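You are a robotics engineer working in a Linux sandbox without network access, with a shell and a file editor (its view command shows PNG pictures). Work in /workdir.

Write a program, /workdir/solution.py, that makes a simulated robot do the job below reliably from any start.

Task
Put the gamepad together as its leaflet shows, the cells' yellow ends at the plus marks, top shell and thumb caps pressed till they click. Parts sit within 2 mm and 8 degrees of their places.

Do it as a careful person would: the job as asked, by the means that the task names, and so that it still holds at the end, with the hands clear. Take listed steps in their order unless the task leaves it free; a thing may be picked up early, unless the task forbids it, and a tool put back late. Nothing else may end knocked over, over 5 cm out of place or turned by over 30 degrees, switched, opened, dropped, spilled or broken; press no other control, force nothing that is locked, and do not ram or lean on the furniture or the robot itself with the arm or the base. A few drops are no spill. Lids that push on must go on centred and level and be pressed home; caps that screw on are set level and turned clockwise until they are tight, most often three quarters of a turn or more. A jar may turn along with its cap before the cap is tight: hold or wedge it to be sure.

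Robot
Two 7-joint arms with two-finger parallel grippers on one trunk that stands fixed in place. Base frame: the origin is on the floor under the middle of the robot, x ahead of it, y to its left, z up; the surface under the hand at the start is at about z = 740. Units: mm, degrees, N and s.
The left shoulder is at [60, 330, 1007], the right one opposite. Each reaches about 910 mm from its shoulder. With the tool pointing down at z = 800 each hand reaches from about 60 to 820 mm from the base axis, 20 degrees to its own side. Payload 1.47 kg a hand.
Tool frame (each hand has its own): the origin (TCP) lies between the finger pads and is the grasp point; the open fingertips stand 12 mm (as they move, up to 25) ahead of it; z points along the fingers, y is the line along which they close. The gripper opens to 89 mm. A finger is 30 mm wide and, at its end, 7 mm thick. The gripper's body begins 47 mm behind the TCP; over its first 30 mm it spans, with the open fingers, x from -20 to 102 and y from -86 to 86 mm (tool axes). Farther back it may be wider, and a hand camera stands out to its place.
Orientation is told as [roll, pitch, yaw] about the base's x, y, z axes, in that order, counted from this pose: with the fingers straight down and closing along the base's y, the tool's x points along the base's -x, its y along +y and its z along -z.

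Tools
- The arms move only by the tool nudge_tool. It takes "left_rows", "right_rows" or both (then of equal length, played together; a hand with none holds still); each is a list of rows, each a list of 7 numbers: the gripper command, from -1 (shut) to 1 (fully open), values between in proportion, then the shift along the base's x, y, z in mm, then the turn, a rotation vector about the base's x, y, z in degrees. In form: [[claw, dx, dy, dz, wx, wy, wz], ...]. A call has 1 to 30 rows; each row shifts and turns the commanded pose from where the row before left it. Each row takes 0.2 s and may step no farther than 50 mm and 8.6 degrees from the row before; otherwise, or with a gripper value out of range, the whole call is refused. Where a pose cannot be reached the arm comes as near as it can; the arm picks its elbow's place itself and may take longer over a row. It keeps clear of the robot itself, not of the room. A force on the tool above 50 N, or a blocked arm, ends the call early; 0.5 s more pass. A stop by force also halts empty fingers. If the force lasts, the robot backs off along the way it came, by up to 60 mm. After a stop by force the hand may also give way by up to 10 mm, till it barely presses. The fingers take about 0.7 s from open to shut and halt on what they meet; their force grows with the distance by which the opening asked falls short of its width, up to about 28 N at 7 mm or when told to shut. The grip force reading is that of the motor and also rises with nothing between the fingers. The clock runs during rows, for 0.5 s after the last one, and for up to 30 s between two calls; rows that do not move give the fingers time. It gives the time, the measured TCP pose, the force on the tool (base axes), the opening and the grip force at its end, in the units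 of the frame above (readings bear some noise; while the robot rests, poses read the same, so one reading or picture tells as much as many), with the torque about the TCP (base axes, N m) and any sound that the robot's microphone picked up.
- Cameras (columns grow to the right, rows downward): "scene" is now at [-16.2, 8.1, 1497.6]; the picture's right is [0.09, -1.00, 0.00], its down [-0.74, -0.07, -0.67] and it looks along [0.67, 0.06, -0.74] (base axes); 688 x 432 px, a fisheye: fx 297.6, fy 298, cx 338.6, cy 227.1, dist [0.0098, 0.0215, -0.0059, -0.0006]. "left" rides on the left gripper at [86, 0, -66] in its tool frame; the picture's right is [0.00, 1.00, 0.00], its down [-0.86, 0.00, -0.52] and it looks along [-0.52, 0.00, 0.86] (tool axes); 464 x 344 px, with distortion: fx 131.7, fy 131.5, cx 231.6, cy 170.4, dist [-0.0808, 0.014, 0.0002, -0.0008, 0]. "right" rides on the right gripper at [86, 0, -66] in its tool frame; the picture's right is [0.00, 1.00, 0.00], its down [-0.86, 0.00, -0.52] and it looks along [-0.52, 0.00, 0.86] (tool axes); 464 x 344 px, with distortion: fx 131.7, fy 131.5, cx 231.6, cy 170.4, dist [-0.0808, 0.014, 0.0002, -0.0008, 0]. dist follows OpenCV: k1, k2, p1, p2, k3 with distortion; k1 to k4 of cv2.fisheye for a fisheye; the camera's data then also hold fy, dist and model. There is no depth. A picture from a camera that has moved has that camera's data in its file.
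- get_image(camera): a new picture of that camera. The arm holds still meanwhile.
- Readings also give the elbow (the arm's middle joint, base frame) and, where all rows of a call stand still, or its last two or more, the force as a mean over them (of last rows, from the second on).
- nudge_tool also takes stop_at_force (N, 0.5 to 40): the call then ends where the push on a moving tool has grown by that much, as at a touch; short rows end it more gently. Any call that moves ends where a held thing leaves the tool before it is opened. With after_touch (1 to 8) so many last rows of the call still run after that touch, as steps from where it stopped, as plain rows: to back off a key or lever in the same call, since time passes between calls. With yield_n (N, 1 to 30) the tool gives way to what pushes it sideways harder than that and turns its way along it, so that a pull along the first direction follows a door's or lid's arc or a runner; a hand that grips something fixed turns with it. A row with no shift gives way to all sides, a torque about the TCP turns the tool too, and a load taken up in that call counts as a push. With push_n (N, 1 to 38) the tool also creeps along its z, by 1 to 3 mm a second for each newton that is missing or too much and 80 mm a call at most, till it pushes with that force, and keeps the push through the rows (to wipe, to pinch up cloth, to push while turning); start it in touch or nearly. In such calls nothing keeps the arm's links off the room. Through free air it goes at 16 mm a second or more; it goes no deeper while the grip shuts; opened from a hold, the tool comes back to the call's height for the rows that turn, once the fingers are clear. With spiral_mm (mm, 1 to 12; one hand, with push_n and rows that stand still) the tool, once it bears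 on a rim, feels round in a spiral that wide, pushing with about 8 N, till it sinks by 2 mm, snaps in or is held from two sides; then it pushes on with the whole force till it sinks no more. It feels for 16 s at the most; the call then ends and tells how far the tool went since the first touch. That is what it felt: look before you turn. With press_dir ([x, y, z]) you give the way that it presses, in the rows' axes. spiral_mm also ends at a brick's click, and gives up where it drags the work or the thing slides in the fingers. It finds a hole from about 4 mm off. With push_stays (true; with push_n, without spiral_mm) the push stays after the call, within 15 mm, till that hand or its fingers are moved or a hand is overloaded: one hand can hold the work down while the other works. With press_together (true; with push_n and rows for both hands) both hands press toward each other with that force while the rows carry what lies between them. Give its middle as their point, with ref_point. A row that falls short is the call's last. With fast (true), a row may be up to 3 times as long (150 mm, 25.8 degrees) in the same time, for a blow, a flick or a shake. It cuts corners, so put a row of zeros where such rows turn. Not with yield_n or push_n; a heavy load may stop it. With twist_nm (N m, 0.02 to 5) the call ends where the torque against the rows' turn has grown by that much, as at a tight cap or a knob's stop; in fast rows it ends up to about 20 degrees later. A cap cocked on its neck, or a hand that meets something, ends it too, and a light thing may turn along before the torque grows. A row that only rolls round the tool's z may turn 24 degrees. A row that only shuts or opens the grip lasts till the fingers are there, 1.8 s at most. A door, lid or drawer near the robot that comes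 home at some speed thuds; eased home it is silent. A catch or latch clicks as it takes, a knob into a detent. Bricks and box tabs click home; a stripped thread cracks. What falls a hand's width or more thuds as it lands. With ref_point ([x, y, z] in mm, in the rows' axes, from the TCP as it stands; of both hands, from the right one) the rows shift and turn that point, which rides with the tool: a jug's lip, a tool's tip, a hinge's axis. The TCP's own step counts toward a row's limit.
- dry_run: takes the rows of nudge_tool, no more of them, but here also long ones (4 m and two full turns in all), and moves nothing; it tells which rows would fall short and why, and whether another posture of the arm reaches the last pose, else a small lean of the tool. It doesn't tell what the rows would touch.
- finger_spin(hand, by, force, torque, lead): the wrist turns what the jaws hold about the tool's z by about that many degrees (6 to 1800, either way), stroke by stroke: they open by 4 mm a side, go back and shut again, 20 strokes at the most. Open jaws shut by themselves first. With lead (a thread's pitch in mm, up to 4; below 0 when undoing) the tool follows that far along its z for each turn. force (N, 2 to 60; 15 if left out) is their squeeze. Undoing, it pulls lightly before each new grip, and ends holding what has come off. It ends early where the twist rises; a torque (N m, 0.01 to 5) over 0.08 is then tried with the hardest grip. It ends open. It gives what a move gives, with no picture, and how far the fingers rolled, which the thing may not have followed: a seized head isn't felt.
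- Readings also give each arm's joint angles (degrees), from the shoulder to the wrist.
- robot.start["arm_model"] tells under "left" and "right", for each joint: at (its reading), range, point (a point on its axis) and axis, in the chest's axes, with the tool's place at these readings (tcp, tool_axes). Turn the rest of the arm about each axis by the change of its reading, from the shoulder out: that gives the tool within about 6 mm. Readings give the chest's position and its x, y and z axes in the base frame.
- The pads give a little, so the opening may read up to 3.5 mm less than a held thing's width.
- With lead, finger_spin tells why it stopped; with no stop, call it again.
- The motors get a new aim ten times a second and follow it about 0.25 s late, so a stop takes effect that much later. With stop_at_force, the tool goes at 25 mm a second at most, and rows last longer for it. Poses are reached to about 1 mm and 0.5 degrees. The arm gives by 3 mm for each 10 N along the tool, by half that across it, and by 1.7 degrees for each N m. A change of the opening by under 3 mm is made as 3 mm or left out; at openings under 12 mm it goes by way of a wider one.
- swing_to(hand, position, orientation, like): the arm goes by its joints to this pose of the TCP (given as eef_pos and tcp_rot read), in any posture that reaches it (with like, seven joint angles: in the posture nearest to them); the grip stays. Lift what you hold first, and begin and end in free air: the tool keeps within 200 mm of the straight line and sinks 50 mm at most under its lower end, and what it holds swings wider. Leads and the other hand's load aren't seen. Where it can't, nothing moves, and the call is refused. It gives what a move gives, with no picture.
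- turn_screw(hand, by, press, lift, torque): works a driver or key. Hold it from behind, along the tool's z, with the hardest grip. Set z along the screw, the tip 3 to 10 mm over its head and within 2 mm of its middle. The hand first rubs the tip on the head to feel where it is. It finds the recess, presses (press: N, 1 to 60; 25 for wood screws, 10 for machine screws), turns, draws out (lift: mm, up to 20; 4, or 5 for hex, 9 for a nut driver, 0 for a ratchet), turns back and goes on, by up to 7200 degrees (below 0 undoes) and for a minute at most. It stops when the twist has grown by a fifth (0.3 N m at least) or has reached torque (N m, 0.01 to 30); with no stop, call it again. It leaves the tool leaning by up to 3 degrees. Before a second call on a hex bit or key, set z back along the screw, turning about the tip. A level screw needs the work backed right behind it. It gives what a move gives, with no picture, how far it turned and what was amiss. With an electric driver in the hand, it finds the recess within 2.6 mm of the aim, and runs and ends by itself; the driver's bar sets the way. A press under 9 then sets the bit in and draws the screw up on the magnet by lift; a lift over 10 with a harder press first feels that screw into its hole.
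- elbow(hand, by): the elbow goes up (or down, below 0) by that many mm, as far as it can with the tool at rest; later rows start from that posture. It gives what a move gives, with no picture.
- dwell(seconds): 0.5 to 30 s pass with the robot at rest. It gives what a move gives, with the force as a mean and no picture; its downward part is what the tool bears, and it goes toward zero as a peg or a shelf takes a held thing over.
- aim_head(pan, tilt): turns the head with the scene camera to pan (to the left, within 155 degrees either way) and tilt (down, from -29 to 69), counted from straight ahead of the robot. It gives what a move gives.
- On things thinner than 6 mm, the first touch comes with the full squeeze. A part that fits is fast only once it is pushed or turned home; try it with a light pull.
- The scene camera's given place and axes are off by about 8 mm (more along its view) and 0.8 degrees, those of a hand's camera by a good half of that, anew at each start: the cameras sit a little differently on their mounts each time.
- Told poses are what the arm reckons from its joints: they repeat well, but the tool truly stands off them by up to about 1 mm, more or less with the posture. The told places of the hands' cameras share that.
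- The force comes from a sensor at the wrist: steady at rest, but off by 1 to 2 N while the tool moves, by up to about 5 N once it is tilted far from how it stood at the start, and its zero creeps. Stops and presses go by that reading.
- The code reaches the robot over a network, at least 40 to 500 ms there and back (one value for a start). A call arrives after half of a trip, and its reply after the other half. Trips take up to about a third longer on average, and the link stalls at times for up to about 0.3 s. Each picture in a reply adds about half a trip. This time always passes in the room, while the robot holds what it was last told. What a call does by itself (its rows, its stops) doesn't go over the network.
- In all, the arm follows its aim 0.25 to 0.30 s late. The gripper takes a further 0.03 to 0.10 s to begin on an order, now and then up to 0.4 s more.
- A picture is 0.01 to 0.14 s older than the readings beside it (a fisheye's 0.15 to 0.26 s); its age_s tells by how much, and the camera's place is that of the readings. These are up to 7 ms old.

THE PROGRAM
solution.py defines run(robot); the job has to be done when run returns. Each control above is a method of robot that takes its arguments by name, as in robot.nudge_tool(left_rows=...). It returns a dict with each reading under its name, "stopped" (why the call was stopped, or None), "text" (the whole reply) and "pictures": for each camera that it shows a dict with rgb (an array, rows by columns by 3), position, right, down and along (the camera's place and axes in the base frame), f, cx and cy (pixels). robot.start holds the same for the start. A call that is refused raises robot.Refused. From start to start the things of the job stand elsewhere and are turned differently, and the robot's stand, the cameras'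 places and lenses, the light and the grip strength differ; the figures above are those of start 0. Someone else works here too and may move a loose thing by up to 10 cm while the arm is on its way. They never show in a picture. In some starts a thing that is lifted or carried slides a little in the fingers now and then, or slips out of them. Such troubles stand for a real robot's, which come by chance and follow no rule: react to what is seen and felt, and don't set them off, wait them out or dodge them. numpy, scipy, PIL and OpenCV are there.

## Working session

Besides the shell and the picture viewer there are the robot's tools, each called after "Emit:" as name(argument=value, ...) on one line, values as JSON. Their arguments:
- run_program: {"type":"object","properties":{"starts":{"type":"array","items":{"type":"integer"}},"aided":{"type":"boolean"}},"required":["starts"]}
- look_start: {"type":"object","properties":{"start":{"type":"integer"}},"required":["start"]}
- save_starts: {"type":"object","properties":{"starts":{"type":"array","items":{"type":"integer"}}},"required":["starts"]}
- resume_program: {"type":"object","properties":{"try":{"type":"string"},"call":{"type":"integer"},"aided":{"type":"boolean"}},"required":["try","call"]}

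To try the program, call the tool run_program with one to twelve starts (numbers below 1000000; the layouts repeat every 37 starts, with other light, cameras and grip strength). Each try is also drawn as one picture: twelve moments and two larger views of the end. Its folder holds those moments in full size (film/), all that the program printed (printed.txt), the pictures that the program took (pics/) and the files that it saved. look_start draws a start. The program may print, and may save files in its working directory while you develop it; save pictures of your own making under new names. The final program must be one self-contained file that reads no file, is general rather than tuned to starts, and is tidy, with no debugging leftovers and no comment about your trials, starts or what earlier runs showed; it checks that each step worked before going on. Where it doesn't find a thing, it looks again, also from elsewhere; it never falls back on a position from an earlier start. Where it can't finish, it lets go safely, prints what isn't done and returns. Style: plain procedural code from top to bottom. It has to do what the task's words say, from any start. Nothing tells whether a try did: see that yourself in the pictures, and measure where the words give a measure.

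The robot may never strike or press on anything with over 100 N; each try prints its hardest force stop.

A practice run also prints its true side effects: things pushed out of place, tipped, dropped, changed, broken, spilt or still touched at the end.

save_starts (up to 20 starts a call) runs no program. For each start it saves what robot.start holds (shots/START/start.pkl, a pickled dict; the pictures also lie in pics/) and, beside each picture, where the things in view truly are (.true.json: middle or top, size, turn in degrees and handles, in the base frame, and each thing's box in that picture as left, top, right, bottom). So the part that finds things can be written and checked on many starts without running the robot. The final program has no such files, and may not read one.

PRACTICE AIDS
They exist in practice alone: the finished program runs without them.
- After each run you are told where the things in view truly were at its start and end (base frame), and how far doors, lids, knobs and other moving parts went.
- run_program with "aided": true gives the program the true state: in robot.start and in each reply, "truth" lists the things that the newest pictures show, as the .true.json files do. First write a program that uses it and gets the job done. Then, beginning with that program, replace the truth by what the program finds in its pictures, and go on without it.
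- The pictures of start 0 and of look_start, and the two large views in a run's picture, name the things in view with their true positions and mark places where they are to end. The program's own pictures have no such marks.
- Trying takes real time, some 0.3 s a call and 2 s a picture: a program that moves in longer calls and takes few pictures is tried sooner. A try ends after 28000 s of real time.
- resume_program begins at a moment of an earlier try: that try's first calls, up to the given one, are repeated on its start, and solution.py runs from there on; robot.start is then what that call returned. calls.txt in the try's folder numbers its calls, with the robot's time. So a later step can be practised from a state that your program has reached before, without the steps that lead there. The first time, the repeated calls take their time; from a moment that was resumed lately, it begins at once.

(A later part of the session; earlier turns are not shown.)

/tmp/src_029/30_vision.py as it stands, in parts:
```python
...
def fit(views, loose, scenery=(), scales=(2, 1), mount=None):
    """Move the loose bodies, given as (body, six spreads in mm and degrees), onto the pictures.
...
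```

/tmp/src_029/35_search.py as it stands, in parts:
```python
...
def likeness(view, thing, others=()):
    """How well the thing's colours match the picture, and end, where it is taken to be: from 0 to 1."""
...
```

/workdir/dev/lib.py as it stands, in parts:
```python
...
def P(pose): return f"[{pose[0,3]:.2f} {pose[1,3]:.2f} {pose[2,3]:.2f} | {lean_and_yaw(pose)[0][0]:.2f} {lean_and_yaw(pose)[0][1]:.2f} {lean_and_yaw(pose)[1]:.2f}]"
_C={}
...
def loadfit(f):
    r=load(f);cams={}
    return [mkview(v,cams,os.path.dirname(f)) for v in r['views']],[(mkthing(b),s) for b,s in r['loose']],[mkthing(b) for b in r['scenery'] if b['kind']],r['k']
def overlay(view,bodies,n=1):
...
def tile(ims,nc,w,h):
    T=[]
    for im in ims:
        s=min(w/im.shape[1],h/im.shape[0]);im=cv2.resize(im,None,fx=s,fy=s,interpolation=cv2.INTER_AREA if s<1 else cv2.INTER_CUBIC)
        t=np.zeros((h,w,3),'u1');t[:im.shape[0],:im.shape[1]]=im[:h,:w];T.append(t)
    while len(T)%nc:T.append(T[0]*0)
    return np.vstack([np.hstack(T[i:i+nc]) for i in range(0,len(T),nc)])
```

```bash
cd /workdir; python3 dev/sd.py 029; python3 dev/sm.py 029 | grep ==
```

```text
== 029_start11
 speaker c51: FALL(591.6 136.0 803.9) rejected {67 594 197 749 -119/0} <f7 ok q0 594 197 750 -0/1 1.7> NOLIFT <f9 ok q0 594 197 749 -0/1 1.7> fetch [594.3 197.1 768.4 | 0.4 1.0 179.9] 18 18 laid 0 [594. 197. 744.] <f10 ok q0 594 197 749 -0/1 1.7> NOLIFT <f12 ok q0 594 197 749 -0/0 1.8> fetch [594.8 197.7 768.9 | 0.0 0.0 -150.0] 18 18 laid 0 [594. 197. 744.] <f13 ok q0 594 197 749 -0/0 1.8> NOLIFT FAILED speaker
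 left cell c160: FALL(576.0 196.7 813.5) rejected {176 566 235 749 -114/0} {176 530 252 749 -116/0} <f27 ok q0 530 253 750 -116/16 1.8 0.7> t0.1 p-0.3
 board c216: (5 looks) {230 734 232 755 -103/0} <f39 ok q0 735 233 754 -103/1 1.4> FALL(667.1 132.3 805.5) rejected {246 694 179 753 -96/8} (3 looks) <f42 ok q0 541 127 737 -90/20 1.4 1.2> fetch [527.5 170.3 764.1 | 0.0 0.0 -75.4] 27 83 laid 0 [540. 127. 734.] (19 looks) <f44 no q0 576 -84 749 0/11 0.7> (12 looks) FAILED board
== 029_start12
 speaker c51: FALL(548.2 122.7 803.9) rejected {67 551 183 749 -98/0} <f7 ok q0 551 183 749 -0/2 1.8> t6.7 p0.1
 right motor c107: (3 looks) FALL(527.3 4.8 811.4) rejected {125 583 128 748 155/141} {125 504 37 761 -91/0} (4 looks) <f20 ok q0 519 191 742 -98/13 1.1 1.0 0.9> (7 looks) <f23 no q0 481 192 743 -84/27 1.0 0.9 0.8> (3 looks) fetch [516.1 190.5 769.8 | 2.0 -12.7 -98.0] 9 23 DROP laid 0 [521. 192. 732.] <f28 ok q0 524 190 743 -93/22 1.1 0.8 0.8> (6 looks) <f33 no q0 488 193 745 89/11 0.8 0.8 0.8> (11 looks) <f34 no q0 532 -321 761 -87/8 0.7 0.6> (7 looks) <f36 no q1 567 -90 751 93/24 0.8> <f37 no q1 584 55 744 -3/33 0.8 0.8 0.6> (4 looks) <f40 no q1 611 -7 755 168/25 1.0 0.9 0.9> (4 looks) fetch [516.9 201.0 771.1 | 0.2 -21.5 87.2] 9 20 DROP laid 0 [527. 190. 734.] <f45 ok q0 526 190 742 -84/20 1.1 1.0 0.9> (6 looks) <f48 no q0 486 191 743 -51/23 0.9 0.8 0.8> (11 looks) <f51 no q0 532 -321 761 -88/8 0.7 0.6> (7 looks) <f53 ok q1 577 -90 748 92/19 1.2 0.9 0.8> (3 looks) <f57 no q1 585 55 743 3/32 0.9 0.9 0.7>
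 board c541: FALL(695.6 191.1 806.0) rejected {557 708 208 755 -65/0} <f128 ok q0 709 208 754 -65/1 3.7> t2.8 p-0.1
 right stick c596: (5 looks) FALL(595.6 -152.5 827.6) rejected {618 619 -189 756 -91/0} <f141 ok q0 618 -189 756 -91/1 1.7 1.2 1.1> t-1.1 p-0.6
 direction pad c639: FALL(514.3 -114.7 828.6) rejected {655 524 -199 756 81/96} <f152 ok q1 523 -199 756 170/5 1.9 1.5 1.3> fetch [515.9 -198.3 766.8 | -0.2 -5.2 -10.1] 22 22 laid 1 [381. -20. 740.] {679 381 -15 750 -178/0} <f156 ok q0 380 -15 751 2/0 1.7 0.9q2 0.7q1> t2.7 t-0.6 p-0.4
 menu strip c700: FALL(558.9 -107.4 828.4) rejected {716 594 -141 744 108/96} (8 looks) <f166 ok q1 594 -140 743 -162/5 1.1 0.8 0.8> (5 looks) fetch [593.7 -140.2 764.5 | 0.0 0.0 -71.6] 19 19 laid 1 [ 593. -140. 738.] {739 593 -141 744 109/96} <f169 ok q1 593 -141 743 -161/2 1.1 0.8 0.1> (10 looks) fetch [586.8 -142.8 764.1 | 0.0 0.0 -161.0] 25 25 DROP laid 1 [ 592. -141. 739.] {758 592 -140 744 107/96} <f172 ok q1 591 -140 742 -162/3 1.1 1.1 0.8> (9 looks) fetch [597.7 -139.2 765.5 | 3.0 1.2 -162.3] 32 32 laid 1 [ 591. -140. 738.] {777 590 -138 744 107/96} <f176 ok q1 589 -138 742 -162/3 1.1 0.8 0.8> (10 looks) fetch [587.5 -132.2 764.5 | 0.0 0.0 -72.3] 19 19 laid 1 [381. -20. 740.] {808 381 -19 750 179/0} <f179 ok q0 381 -19 750 -0/2 1.6 1.2q1 1.2q1> t-0.6 p0.4
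 button pad c827: FALL(535.7 -125.3 830.9) rejected {843 519 -174 755 -94/0} <f189 ok q0 518 -173 755 -94/0 1.6 1.2> t0.7 p-0.7
 right cap c916: (3 looks) FALL(630.7 -175.8 838.0) rejected {942 593 -199 751 4/180} <f214 ok q2 593 -199 753 -0/2 2.0 2.0q0 1.0q1> fetch [592.7 -198.4 770.1 | -1.4 -1.4 180.0] 18 18 laid 2 [381. -20. 740.] {976 535 0 788 -91/0} {976 381 -17 747 80/0} <f220 ok q0 380 -17 748 0/1 2.1 2.0q2 1.1q1> t6.7 t6.8 t1.2 p0.8 p-0.4
== 029_start62
 right motor c91: (3 looks) FALL(604.2 -174.2 798.7) rejected {110 612 -134 769 -85/30} <f18 no q1 594 -193 748 55/27 0.9 0.8> {118 605 -63 761 -88/0} <f19 ok q0 612 -135 769 -84/28 1.8 1.1 1.0> fetch [604.5 -134.1 783.9 | -1.2 -27.9 -144.5] 20 21 laid 0 [ 481. -120. 740.] {130 605 -63 761 -87/0} {130 482 -120 750 -89/0} <f23 ok q0 482 -121 749 -90/3 2.1 2.1 2.1> t4.0 yaw -0.8 p-0.7
 board c195: FALL(730.2 -6.6 809.0) rejected {213 762 29 755 -97/6} <f44 ok q0 763 29 754 -97/6 3.4> fetch [757.4 86.1 771.5 | -29.1 -16.6 129.6] 45 76 laid 0 [763. 29. 751.] {225 728 18 755 -117/7} <f45 ok q0 729 18 755 -117/7 3.1> fetch [743.3 73.5 771.8 | -33.5 -5.3 109.5] 45 77 DROP laid 0 [729. 18. 752.] {236 694 13 755 -139/4} <f46 ok q0 695 14 755 -139/4 2.9> fetch [684.9 34.7 783.7 | -12.5 8.3 56.3] 0 99 laid 0 [695. 13. 752.] {247 686 18 756 -136/4} <f47 ok q0 687 18 756 -136/4 2.8> fetch [669.2 2.6 780.2 | -25.7 15.4 59.1] 49 63 laid 0 [784. 55. 752.] {259 783 54 753 -97/9} <f48 ok q0 784 55 753 -97/9 4.1> fetch [776.7 76.9 775.5 | -29.7 -4.1 97.8] 35 66 laid 0 [784. 55. 752.] FAILED board
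== 029_start8
 speaker c51: FALL(565.4 51.9 804.2) rejected {67 579 109 749 -72/0} <f7 ok q0 579 110 749 0/2 1.9 0.6q1 0.6q1> t7.5 p0.2
 left motor c88: FALL(544.2 31.2 809.2) rejected {104 609 167 754 -72/0} {104 579 49 750 -169/91} <f17 ok q1 580 49 750 -75/6 1.8 1.4 1.3> fetch [580.2 51.6 764.5 | 0.0 0.0 150.0] 23 23 laid 1 [381. -70. 740.] {128 380 -68 750 -99/0} <f22 ok q0 380 -67 750 -100/1 1.9 1.9 1.9> t3.4 yaw 4.6 yaw -0.3 p-1.0
 right cell c196: (3 looks) FALL(552.0 99.7 813.6) rejected {214 552 121 749 -70/18} {214 555 -42 756 -89/0} <f43 ok q0 552 122 750 -71/14 1.7> fetch [555.5 111.2 769.6 | 0.0 0.0 -70.9] 10 10 laid 0 [381. -70. 740.] {227 385 -70 745 -90/36} <f44 ok q0 385 -69 745 -90/1 1.9> t-0.1 p-0.7
 direction pad c309: FALL(525.7 -137.2 830.2) rejected {325 459 -172 752 -60/96} <f67 ok q1 519 -131 752 -115/28 1.1> <f68 ok q1 458 -171 753 30/7 1.8 1.4 1.2> fetch [459.6 -170.5 767.9 | -3.9 5.8 119.9] 20 21 laid 1 [381. -70. 740.] {351 381 -71 750 -178/0} <f72 ok q0 381 -71 752 2/0 2.0 1.2q2 1.0q1> t4.5 t1.7 p-0.6
 menu strip c372: FALL(562.0 -65.9 808.7) rejected {388 564 -110 776 -90/9} (5 looks) <f83 ok q0 563 -109 777 90/9 1.5 0.7q1> fetch [563.0 -112.2 796.6 | 9.3 -0.6 -90.2] 6 9 laid 0 [381. -70. 740.] {406 382 -70 750 91/0} <f85 ok q0 381 -70 751 91/0 1.8 1.4q1 1.3q1> t1.0 p0.1
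 top shell c444: FALL(608.1 -67.3 826.1) rejected {460 658 -74 751 -102/0} <f100 ok q0 658 -73 751 -102/1 2.1> t-0.0 p1.9 p1.9 p2.0 p1.8 p1.7 p1.7 p1.8 p1.8 p1.5 rejected {509 531 -70 773 -89/1} <f106 ok q0 531 -69 774 -89/0 2.0> fetch [546.0 -68.7 782.9 | -0.3 0.3 91.2] 59 59 laid 0 [381. -70. 740.] {521 381 -70 751 -89/0} <f107 ok q0 381 -70 751 -89/1 1.5> t0.6 p1.9 p1.8 p2.0 p1.8 p1.9 p1.9 p1.9 p1.8 p1.8 rejected {568 531 -70 772 -89/0} <f112 ok q0 530 -69 773 -89/0 1.9> fetch [545.1 -57.7 782.7 | 0.3 -0.3 -88.9] 59 59 laid 0 [381. -70. 740.] {580 382 -70 751 -90/0} <f113 ok q0 382 -70 751 -89/1 1.5> t-0.6 p1.5 p0.2
 left cap c602: (3 looks) FALL(645.7 -171.6 827.5) rejected {628 682 -214 751 -83/0} {628 611 -251 753 15/90} <f125 ok q0 682 -213 752 -0/2 2.0 1.9q2 1.5q1> t0.1 p0.3 p-0.5
 right cap c652: (8 looks) <f138 ok q1 611 -251 753 -75/14 1.7 1.2q2 1.2> fetch [614.7 -249.2 768.1 | -4.9 12.7 -165.1] 15 15 FALL(616.0 -248.4 834.0) laid 1 [ 609. -251. 740.] {690 587 -268 751 -39/180} <f145 ok q2 586 -268 753 0/1 2.0 2.0q0 1.7q1> fetch [586.1 -267.3 769.8 | -0.9 -0.7 -180.0] 18 18 laid 2 [381. -70. 740.] {724 536 -48 788 -83/0} {724 382 -70 747 89/0} <f150 ok q0 381 -69 748 -0/0 2.1 2.0q2 1.2q1> t6.9 t7.0 t1.2 p0.5 p-0.5
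== 029_start11 Not put in: board, left stick, right stick, direction pad, menu strip, button pad, top shell, left cap, right cap [('471.4', '553')]
== 029_start12 The gamepad is together. [('2610.2', '3598')]
== 029_start62 Not put in: board, left stick, right stick, direction pad, menu strip, button pad, top shell, left cap, right cap [('469.1', '554')]
== 029_start8 The gamepad is together. [('1309.2', '1966')]
```

```bash
cd /workdir && awk '/STEP top shell/,/STEP left cap/' runs/029_start8/log.txt | grep -v JUDGE | cut -c1-190 | sed -n '12,60p;112,135p'; grep -m3 RIVALS runs/029_start11/log.txt; awk '/STEP speaker/,/STEP left motor/' runs/029_start11/log.txt | grep -E '^  c' | head -12 | cut -c1-170
```

```text
   NOTE rejected
   TRUE 460 [658, -74, 751] yaw -102.0 tilt 0 z [740.0, 762.0]
   SEARCH top shell [460] [657.7 -72.9 740.0 | 0.0 0.0 -101.7] 1 2.05
   SEARCH top shell [462] [657.9 -73.0 740.0 | 0.0 0.0 -101.7] 1 2.08
   fit100 0.91 top shell [657.9 -72.9 740.4 | -0.1 -0.5 -101.7] d[-0.0, -0.1, 0.4, 0.5, -0.0, -0.0]
   RIVALS False [('thumb cap', 687.0, -216.0)]
   CONFIRM f100 ok q0 658 -73 751 -102/1 2.1
   fit101 0.88 top shell [657.9 -73.2 740.0 | 0.0 0.0 -101.6] d[0.2, 0.2, -0.0, 0.0, 0.0, 0.1]
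  c467 [672.5 -76.0 786.9 | 0.0 0.1 -101.7] F[-1.6, 0.6, -0.2] w73.6 {'stop_at_force': 5} 
  c468 [672.6 -75.7 768.0 | 0.0 0.1 -101.7] F[-1.0, 0.5, 0.2] w73.6 {'stop_at_force': 5} 
  c469 [672.8 -75.7 768.7 | 0.0 0.1 -101.7] F[-1.5, 0.3, 0.9] w56.4  
   fit102 0.77 lower shell [530.5 -68.9 748.0 | -0.0 0.0 -89.4] d[0.1, -0.8, 0.0, -0.0, -0.0, 0.2]
   fit103 0.73 top shell held [1.3 -14.9 -30.4 | 0.3 -0.1 -0.2] d[0.8, 0.1, -1.6, 0.2, -0.1, -0.3]
   fit104 0.73 top shell held [1.3 -14.9 -30.3 | 0.3 -0.1 -0.2] d[0.8, 0.1, -1.6, 0.2, -0.1, -0.3]
  c474 [545.6 -67.8 790.1 | 0.1 0.4 -89.2] F[-1.5, 0.0, 0.4] w59.1 {'stop_at_force': 3} stopped in row 18 (right hand): touch
   TOUCH [ 0.1 -0.4] -0.0 -1.5
  c475 [545.7 -67.8 790.0 | 0.1 0.4 -89.2] F[-1.3, 0.5, -0.1] w64.4  
   fit105 0.72 top shell [531.0 -68.3 759.8 | 0.0 0.0 -88.9] d[-0.6, 0.5, -0.0, 0.0, 0.0, 0.5]
  c480 [546.1 -68.0 808.1 | -0.1 -0.3 -90.1] F[-1.4, 0.6, 0.9] w0.0 {'stop_at_force': 3} stopped in row 8 (right hand): touch
   PROBE 1.9
  c481 [547.1 -68.2 806.9 | 0.1 -1.1 -90.2] F[-4.5, -1.9, 21.5] w0.0 {'push_n': 22} 
  c483 [547.5 -67.9 808.1 | -0.1 0.1 -90.0] F[-4.1, -0.8, 4.8] w0.0 {'stop_at_force': 3} stopped in row 3 (right hand): touch
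   PROBE 1.9
  c484 [548.1 -67.9 807.1 | 0.1 -0.2 -89.9] F[-6.4, -2.1, 23.5] w0.0 {'push_n': 22} 
  c486 [547.6 -68.1 808.2 | -0.1 0.1 -89.9] F[-3.6, -0.1, 4.7] w0.0 {'stop_at_force': 3} stopped in row 3 (right hand): touch
   PROBE 2.0
  c487 [548.3 -67.8 807.1 | 0.0 -0.5 -90.0] F[-6.2, -4.3, 21.4] w0.0 {'push_n': 22} 
  c489 [548.2 -68.0 808.0 | -0.0 0.1 -90.0] F[-7.2, -1.8, 9.0] w0.0 {'stop_at_force': 3} stopped in row 5 (right hand): touch
   PROBE 1.8
  c490 [549.7 -67.4 807.2 | 0.1 -0.1 -89.9] F[-9.8, -1.4, 22.9] w0.0 {'push_n': 22} 
  c492 [548.7 -67.7 807.9 | 0.0 -0.4 -90.0] F[-3.5, -0.3, 4.8] w0.0 {'stop_at_force': 3} stopped in row 6 (right hand): touch
   PROBE 1.7
  c493 [549.6 -67.6 807.1 | 0.2 -0.7 -90.0] F[-8.6, -3.8, 20.1] w0.0 {'push_n': 22} 
  c495 [549.3 -67.4 807.9 | 0.0 0.0 -90.0] F[-4.7, -1.2, 6.0] w0.0 {'stop_at_force': 3} stopped in row 5 (right hand): touch
   PROBE 1.7
  c496 [549.9 -67.5 806.9 | 0.2 -0.6 -90.0] F[-6.2, -3.3, 22.9] w0.0 {'push_n': 22} 
  c498 [549.1 -67.3 808.0 | 0.2 -0.6 -90.0] F[-3.8, -0.1, 5.1] w0.0 {'stop_at_force': 3} stopped in row 5 (right hand): touch
   PROBE 1.8
  c499 [549.9 -67.4 807.0 | 0.6 -1.2 -90.0] F[-6.5, 0.0, 21.8] w0.0 {'push_n': 22} 
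  c501 [549.0 -67.2 808.0 | 0.0 -0.4 -90.0] F[-3.2, 0.1, 4.4] w0.0 {'stop_at_force': 3} stopped in row 6 (right hand): touch
   PROBE 1.8
  c502 [550.1 -67.1 807.1 | 0.2 -0.8 -90.1] F[-6.6, -3.8, 20.6] w0.0 {'push_n': 22} 
  c504 [549.7 -67.2 807.7 | -0.1 0.2 -90.1] F[-4.4, -0.4, 6.7] w0.0 {'stop_at_force': 3} stopped in row 5 (right hand): touch
   PROBE 1.5
  c505 [550.6 -67.0 807.0 | 0.3 0.0 -89.9] F[-8.1, -1.8, 19.8] w0.0 {'push_n': 22} 
  c507 [549.5 -67.3 808.2 | 0.2 -0.6 -90.0] F[-2.6, -0.3, 4.0] w0.0 {'stop_at_force': 3} stopped in row 6 (right hand): touch
   NOTE rejected
   TRUE 509 [531, -70, 773] yaw -89.0 tilt 1 z [761.0, 785.0]
   SEARCH top shell [509] [530.9 -69.1 748.3 | 0.0 0.0 -88.9] 1 1.89
  c566 [549.4 -66.9 808.2 | 0.1 -0.4 -90.1] F[-2.5, -0.3, 3.0] w0.0 {'stop_at_force': 3} stopped in row 6 (right hand): touch
   NOTE rejected
   TRUE 568 [531, -70, 772] yaw -89.0 tilt 0 z [761.0, 784.0]
   SEARCH top shell [568] [530.3 -68.9 748.3 | 0.0 0.0 -89.0] 1 1.91
   fit112 0.86 top shell [530.4 -68.9 762.2 | 0.3 -0.3 -88.9] d[-0.0, 0.1, 13.9, 0.3, 0.3, 0.1]
   RIVALS False []
   CONFIRM f112 ok q0 530 -69 773 -89/0 1.9
   NOTE fetch [545.1 -57.7 782.7 | 0.3 -0.3 -88.9] 59 59
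  c572 [545.6 -57.6 782.4 | 0.5 -0.2 -88.7] F[-1.4, -0.2, -0.2] w74.4 {'stop_at_force': 4} 
  c573 [545.4 -57.9 782.4 | 0.4 -0.3 -88.8] F[-1.4, -0.4, 0.0] w59.1  
  c576 [396.7 -58.6 761.7 | -0.0 0.1 -89.3] F[-1.6, -0.3, 0.8] w59.1 {'stop_at_force': 3} stopped in row 10 (right hand): touch
  c577 [396.3 -59.0 761.4 | -0.0 0.1 -89.3] F[-1.6, -0.1, -0.1] w64.4  
   NOTE laid 0 [381. -70. 740.]
   TRUE 580 [382, -70, 751] yaw -90.0 tilt 0 z [740.0, 762.0]
   SEARCH top shell [580] [382.0 -69.7 740.0 | 0.0 0.0 -89.5] 1 1.5
   fit113 0.89 top shell [382.2 -69.7 740.2 | 0.2 -0.8 -89.4] d[0.1, 0.1, 0.2, 0.8, 0.2, 0.1]
   RIVALS False []
   CONFIRM f113 ok q0 382 -70 751 -89/1 1.5
   fit114 0.85 top shell [382.1 -69.8 740.0 | 0.0 0.0 -89.5] d[0.0, -0.0, -0.0, 0.0, 0.0, -0.1]
  c585 [396.8 -69.7 786.7 | 0.0 0.0 -89.6] F[-1.1, 0.1, 0.0] w74.0 {'stop_at_force': 5} 
  c586 [397.1 -69.6 767.9 | 0.0 -0.1 -89.6] F[-1.8, -0.2, -0.3] w74.0 {'stop_at_force': 5} 
  c587 [396.9 -69.8 768.7 | 0.0 0.0 -89.6] F[-1.7, -0.4, -0.4] w56.4  
   fit115 0.74 lower shell [530.5 -69.2 748.0 | -0.0 0.0 -89.4] d[0.5, 0.3, 0.0, -0.0, -0.0, -0.4]
   fit116 0.74 top shell held [0.9 -15.0 -30.3 | 0.2 0.1 -0.3] d[1.1, 0.0, -1.6, 0.2, 0.1, -0.4]
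   RIVALS False [('cell', 566.0, 236.0), ('cell', 530.0, 253.0), ('motor', 639.0, 229.0), ('motor', 644.0, 227.0), ('motor', 527.0, 235.0)]
   RIVALS False [('cell', 566.0, 236.0), ('cell', 530.0, 253.0), ('motor', 638.0, 230.0), ('motor', 529.0, 237.0), ('motor', 644.0, 226.0), ('motor', 528.0, 236.0), ('motor', 531.0, 230.0)]
   RIVALS False [('cell', 530.0, 253.0), ('cell', 567.0, 236.0), ('motor', 639.0, 229.0), ('motor', 645.0, 227.0), ('motor', 529.0, 237.0)]
  c56 [598.4 220.6 782.6 | 0.1 0.0 -179.9] F[0.1, 0.2, -0.1] w28.4 {'stop_at_force': 5} 
  c57 [598.3 220.2 770.2 | 0.1 0.1 180.0] F[0.5, 0.0, 0.3] w28.4 {'stop_at_force': 5} 
  c58 [598.4 220.2 770.2 | 0.1 0.0 -180.0] F[0.4, 0.1, 0.3] w17.6  
  c61 [591.4 135.8 803.9 | -0.2 0.0 179.9] F[0.6, 0.1, -0.2] w0.0  
  c62 [591.4 135.8 803.9 | -0.2 0.0 179.9] F[0.7, 0.2, -0.2] w4.0  
  c74 [596.1 197.5 783.0 | -0.1 0.2 179.8] F[0.4, 0.2, -0.3] w28.4 {'stop_at_force': 5} 
  c75 [596.3 197.4 782.1 | -0.1 0.2 179.8] F[0.6, 0.4, 0.7] w28.4 {'stop_at_force': 5} stopped in row 3 (left hand): touch
  c76 [596.3 197.3 782.0 | -0.1 0.2 179.8] F[0.7, 0.0, 0.2] w33.5  
  c83 [595.3 197.0 782.3 | 0.3 0.8 180.0] F[0.0, 0.6, 0.6] w28.4 {'stop_at_force': 4} stopped in row 5 (left hand): touch
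  c84 [595.2 197.0 782.1 | 0.3 0.8 180.0] F[0.2, 0.4, 0.0] w0.0  
  c85 [595.2 197.0 782.2 | 0.3 0.8 180.0] F[0.2, 0.5, 0.0] w4.0  
  c93 [595.8 197.1 783.2 | 0.0 0.0 -179.9] F[0.4, -0.3, -0.1] w28.4 {'stop_at_force': 5} 
```

```bash
cd /workdir/dev && export OMP_NUM_THREADS=1 OPENBLAS_NUM_THREADS=1; cat > vq.py <<'E'
# usage: vq.py ncols size run:fit ...
from lib import *
import lib
nc=int(sys.argv[1]);sz=int(sys.argv[2]);ims=[]
for a in sys.argv[3:]:
    r,n=a.split(':');run=sorted(glob.glob(f'/workdir/runs/{r}*'))[0];lib._C.clear()
    V,L,S,k=loadfit(f'{run}/fit{int(n):03d}.pkl')
    ag=fit(V,L,S,**k);th=L[0][0];print(a,np.round(ag,2),round(likeness(V[-1],th,S),2),th['kind'],P(th['pose']))
    for v in V[-2:]: ims+=overlay(v,[th]+S,1)
cv2.imwrite('/workdir/dev/a.png',tile(ims,nc,sz,sz))
E
python3 vq.py 4 330 029_start11:39 029_start11:42 029_start62:44 029_start12:214
```

```text
029_start11:39 0.7 0.5 board [734.75 232.77 751.30 | 0.70 0.72 -103.05]
029_start11:42 0.35 0.71 board [539.93 127.20 734.34 | 1.89 19.95 -90.41]
029_start62:44 0.75 0.77 board [762.80 29.15 750.80 | -5.78 2.34 -96.91]
029_start12:214 0.9 0.97 thumb cap [593.27 -199.06 745.63 | -1.45 -1.45 -0.01]
```

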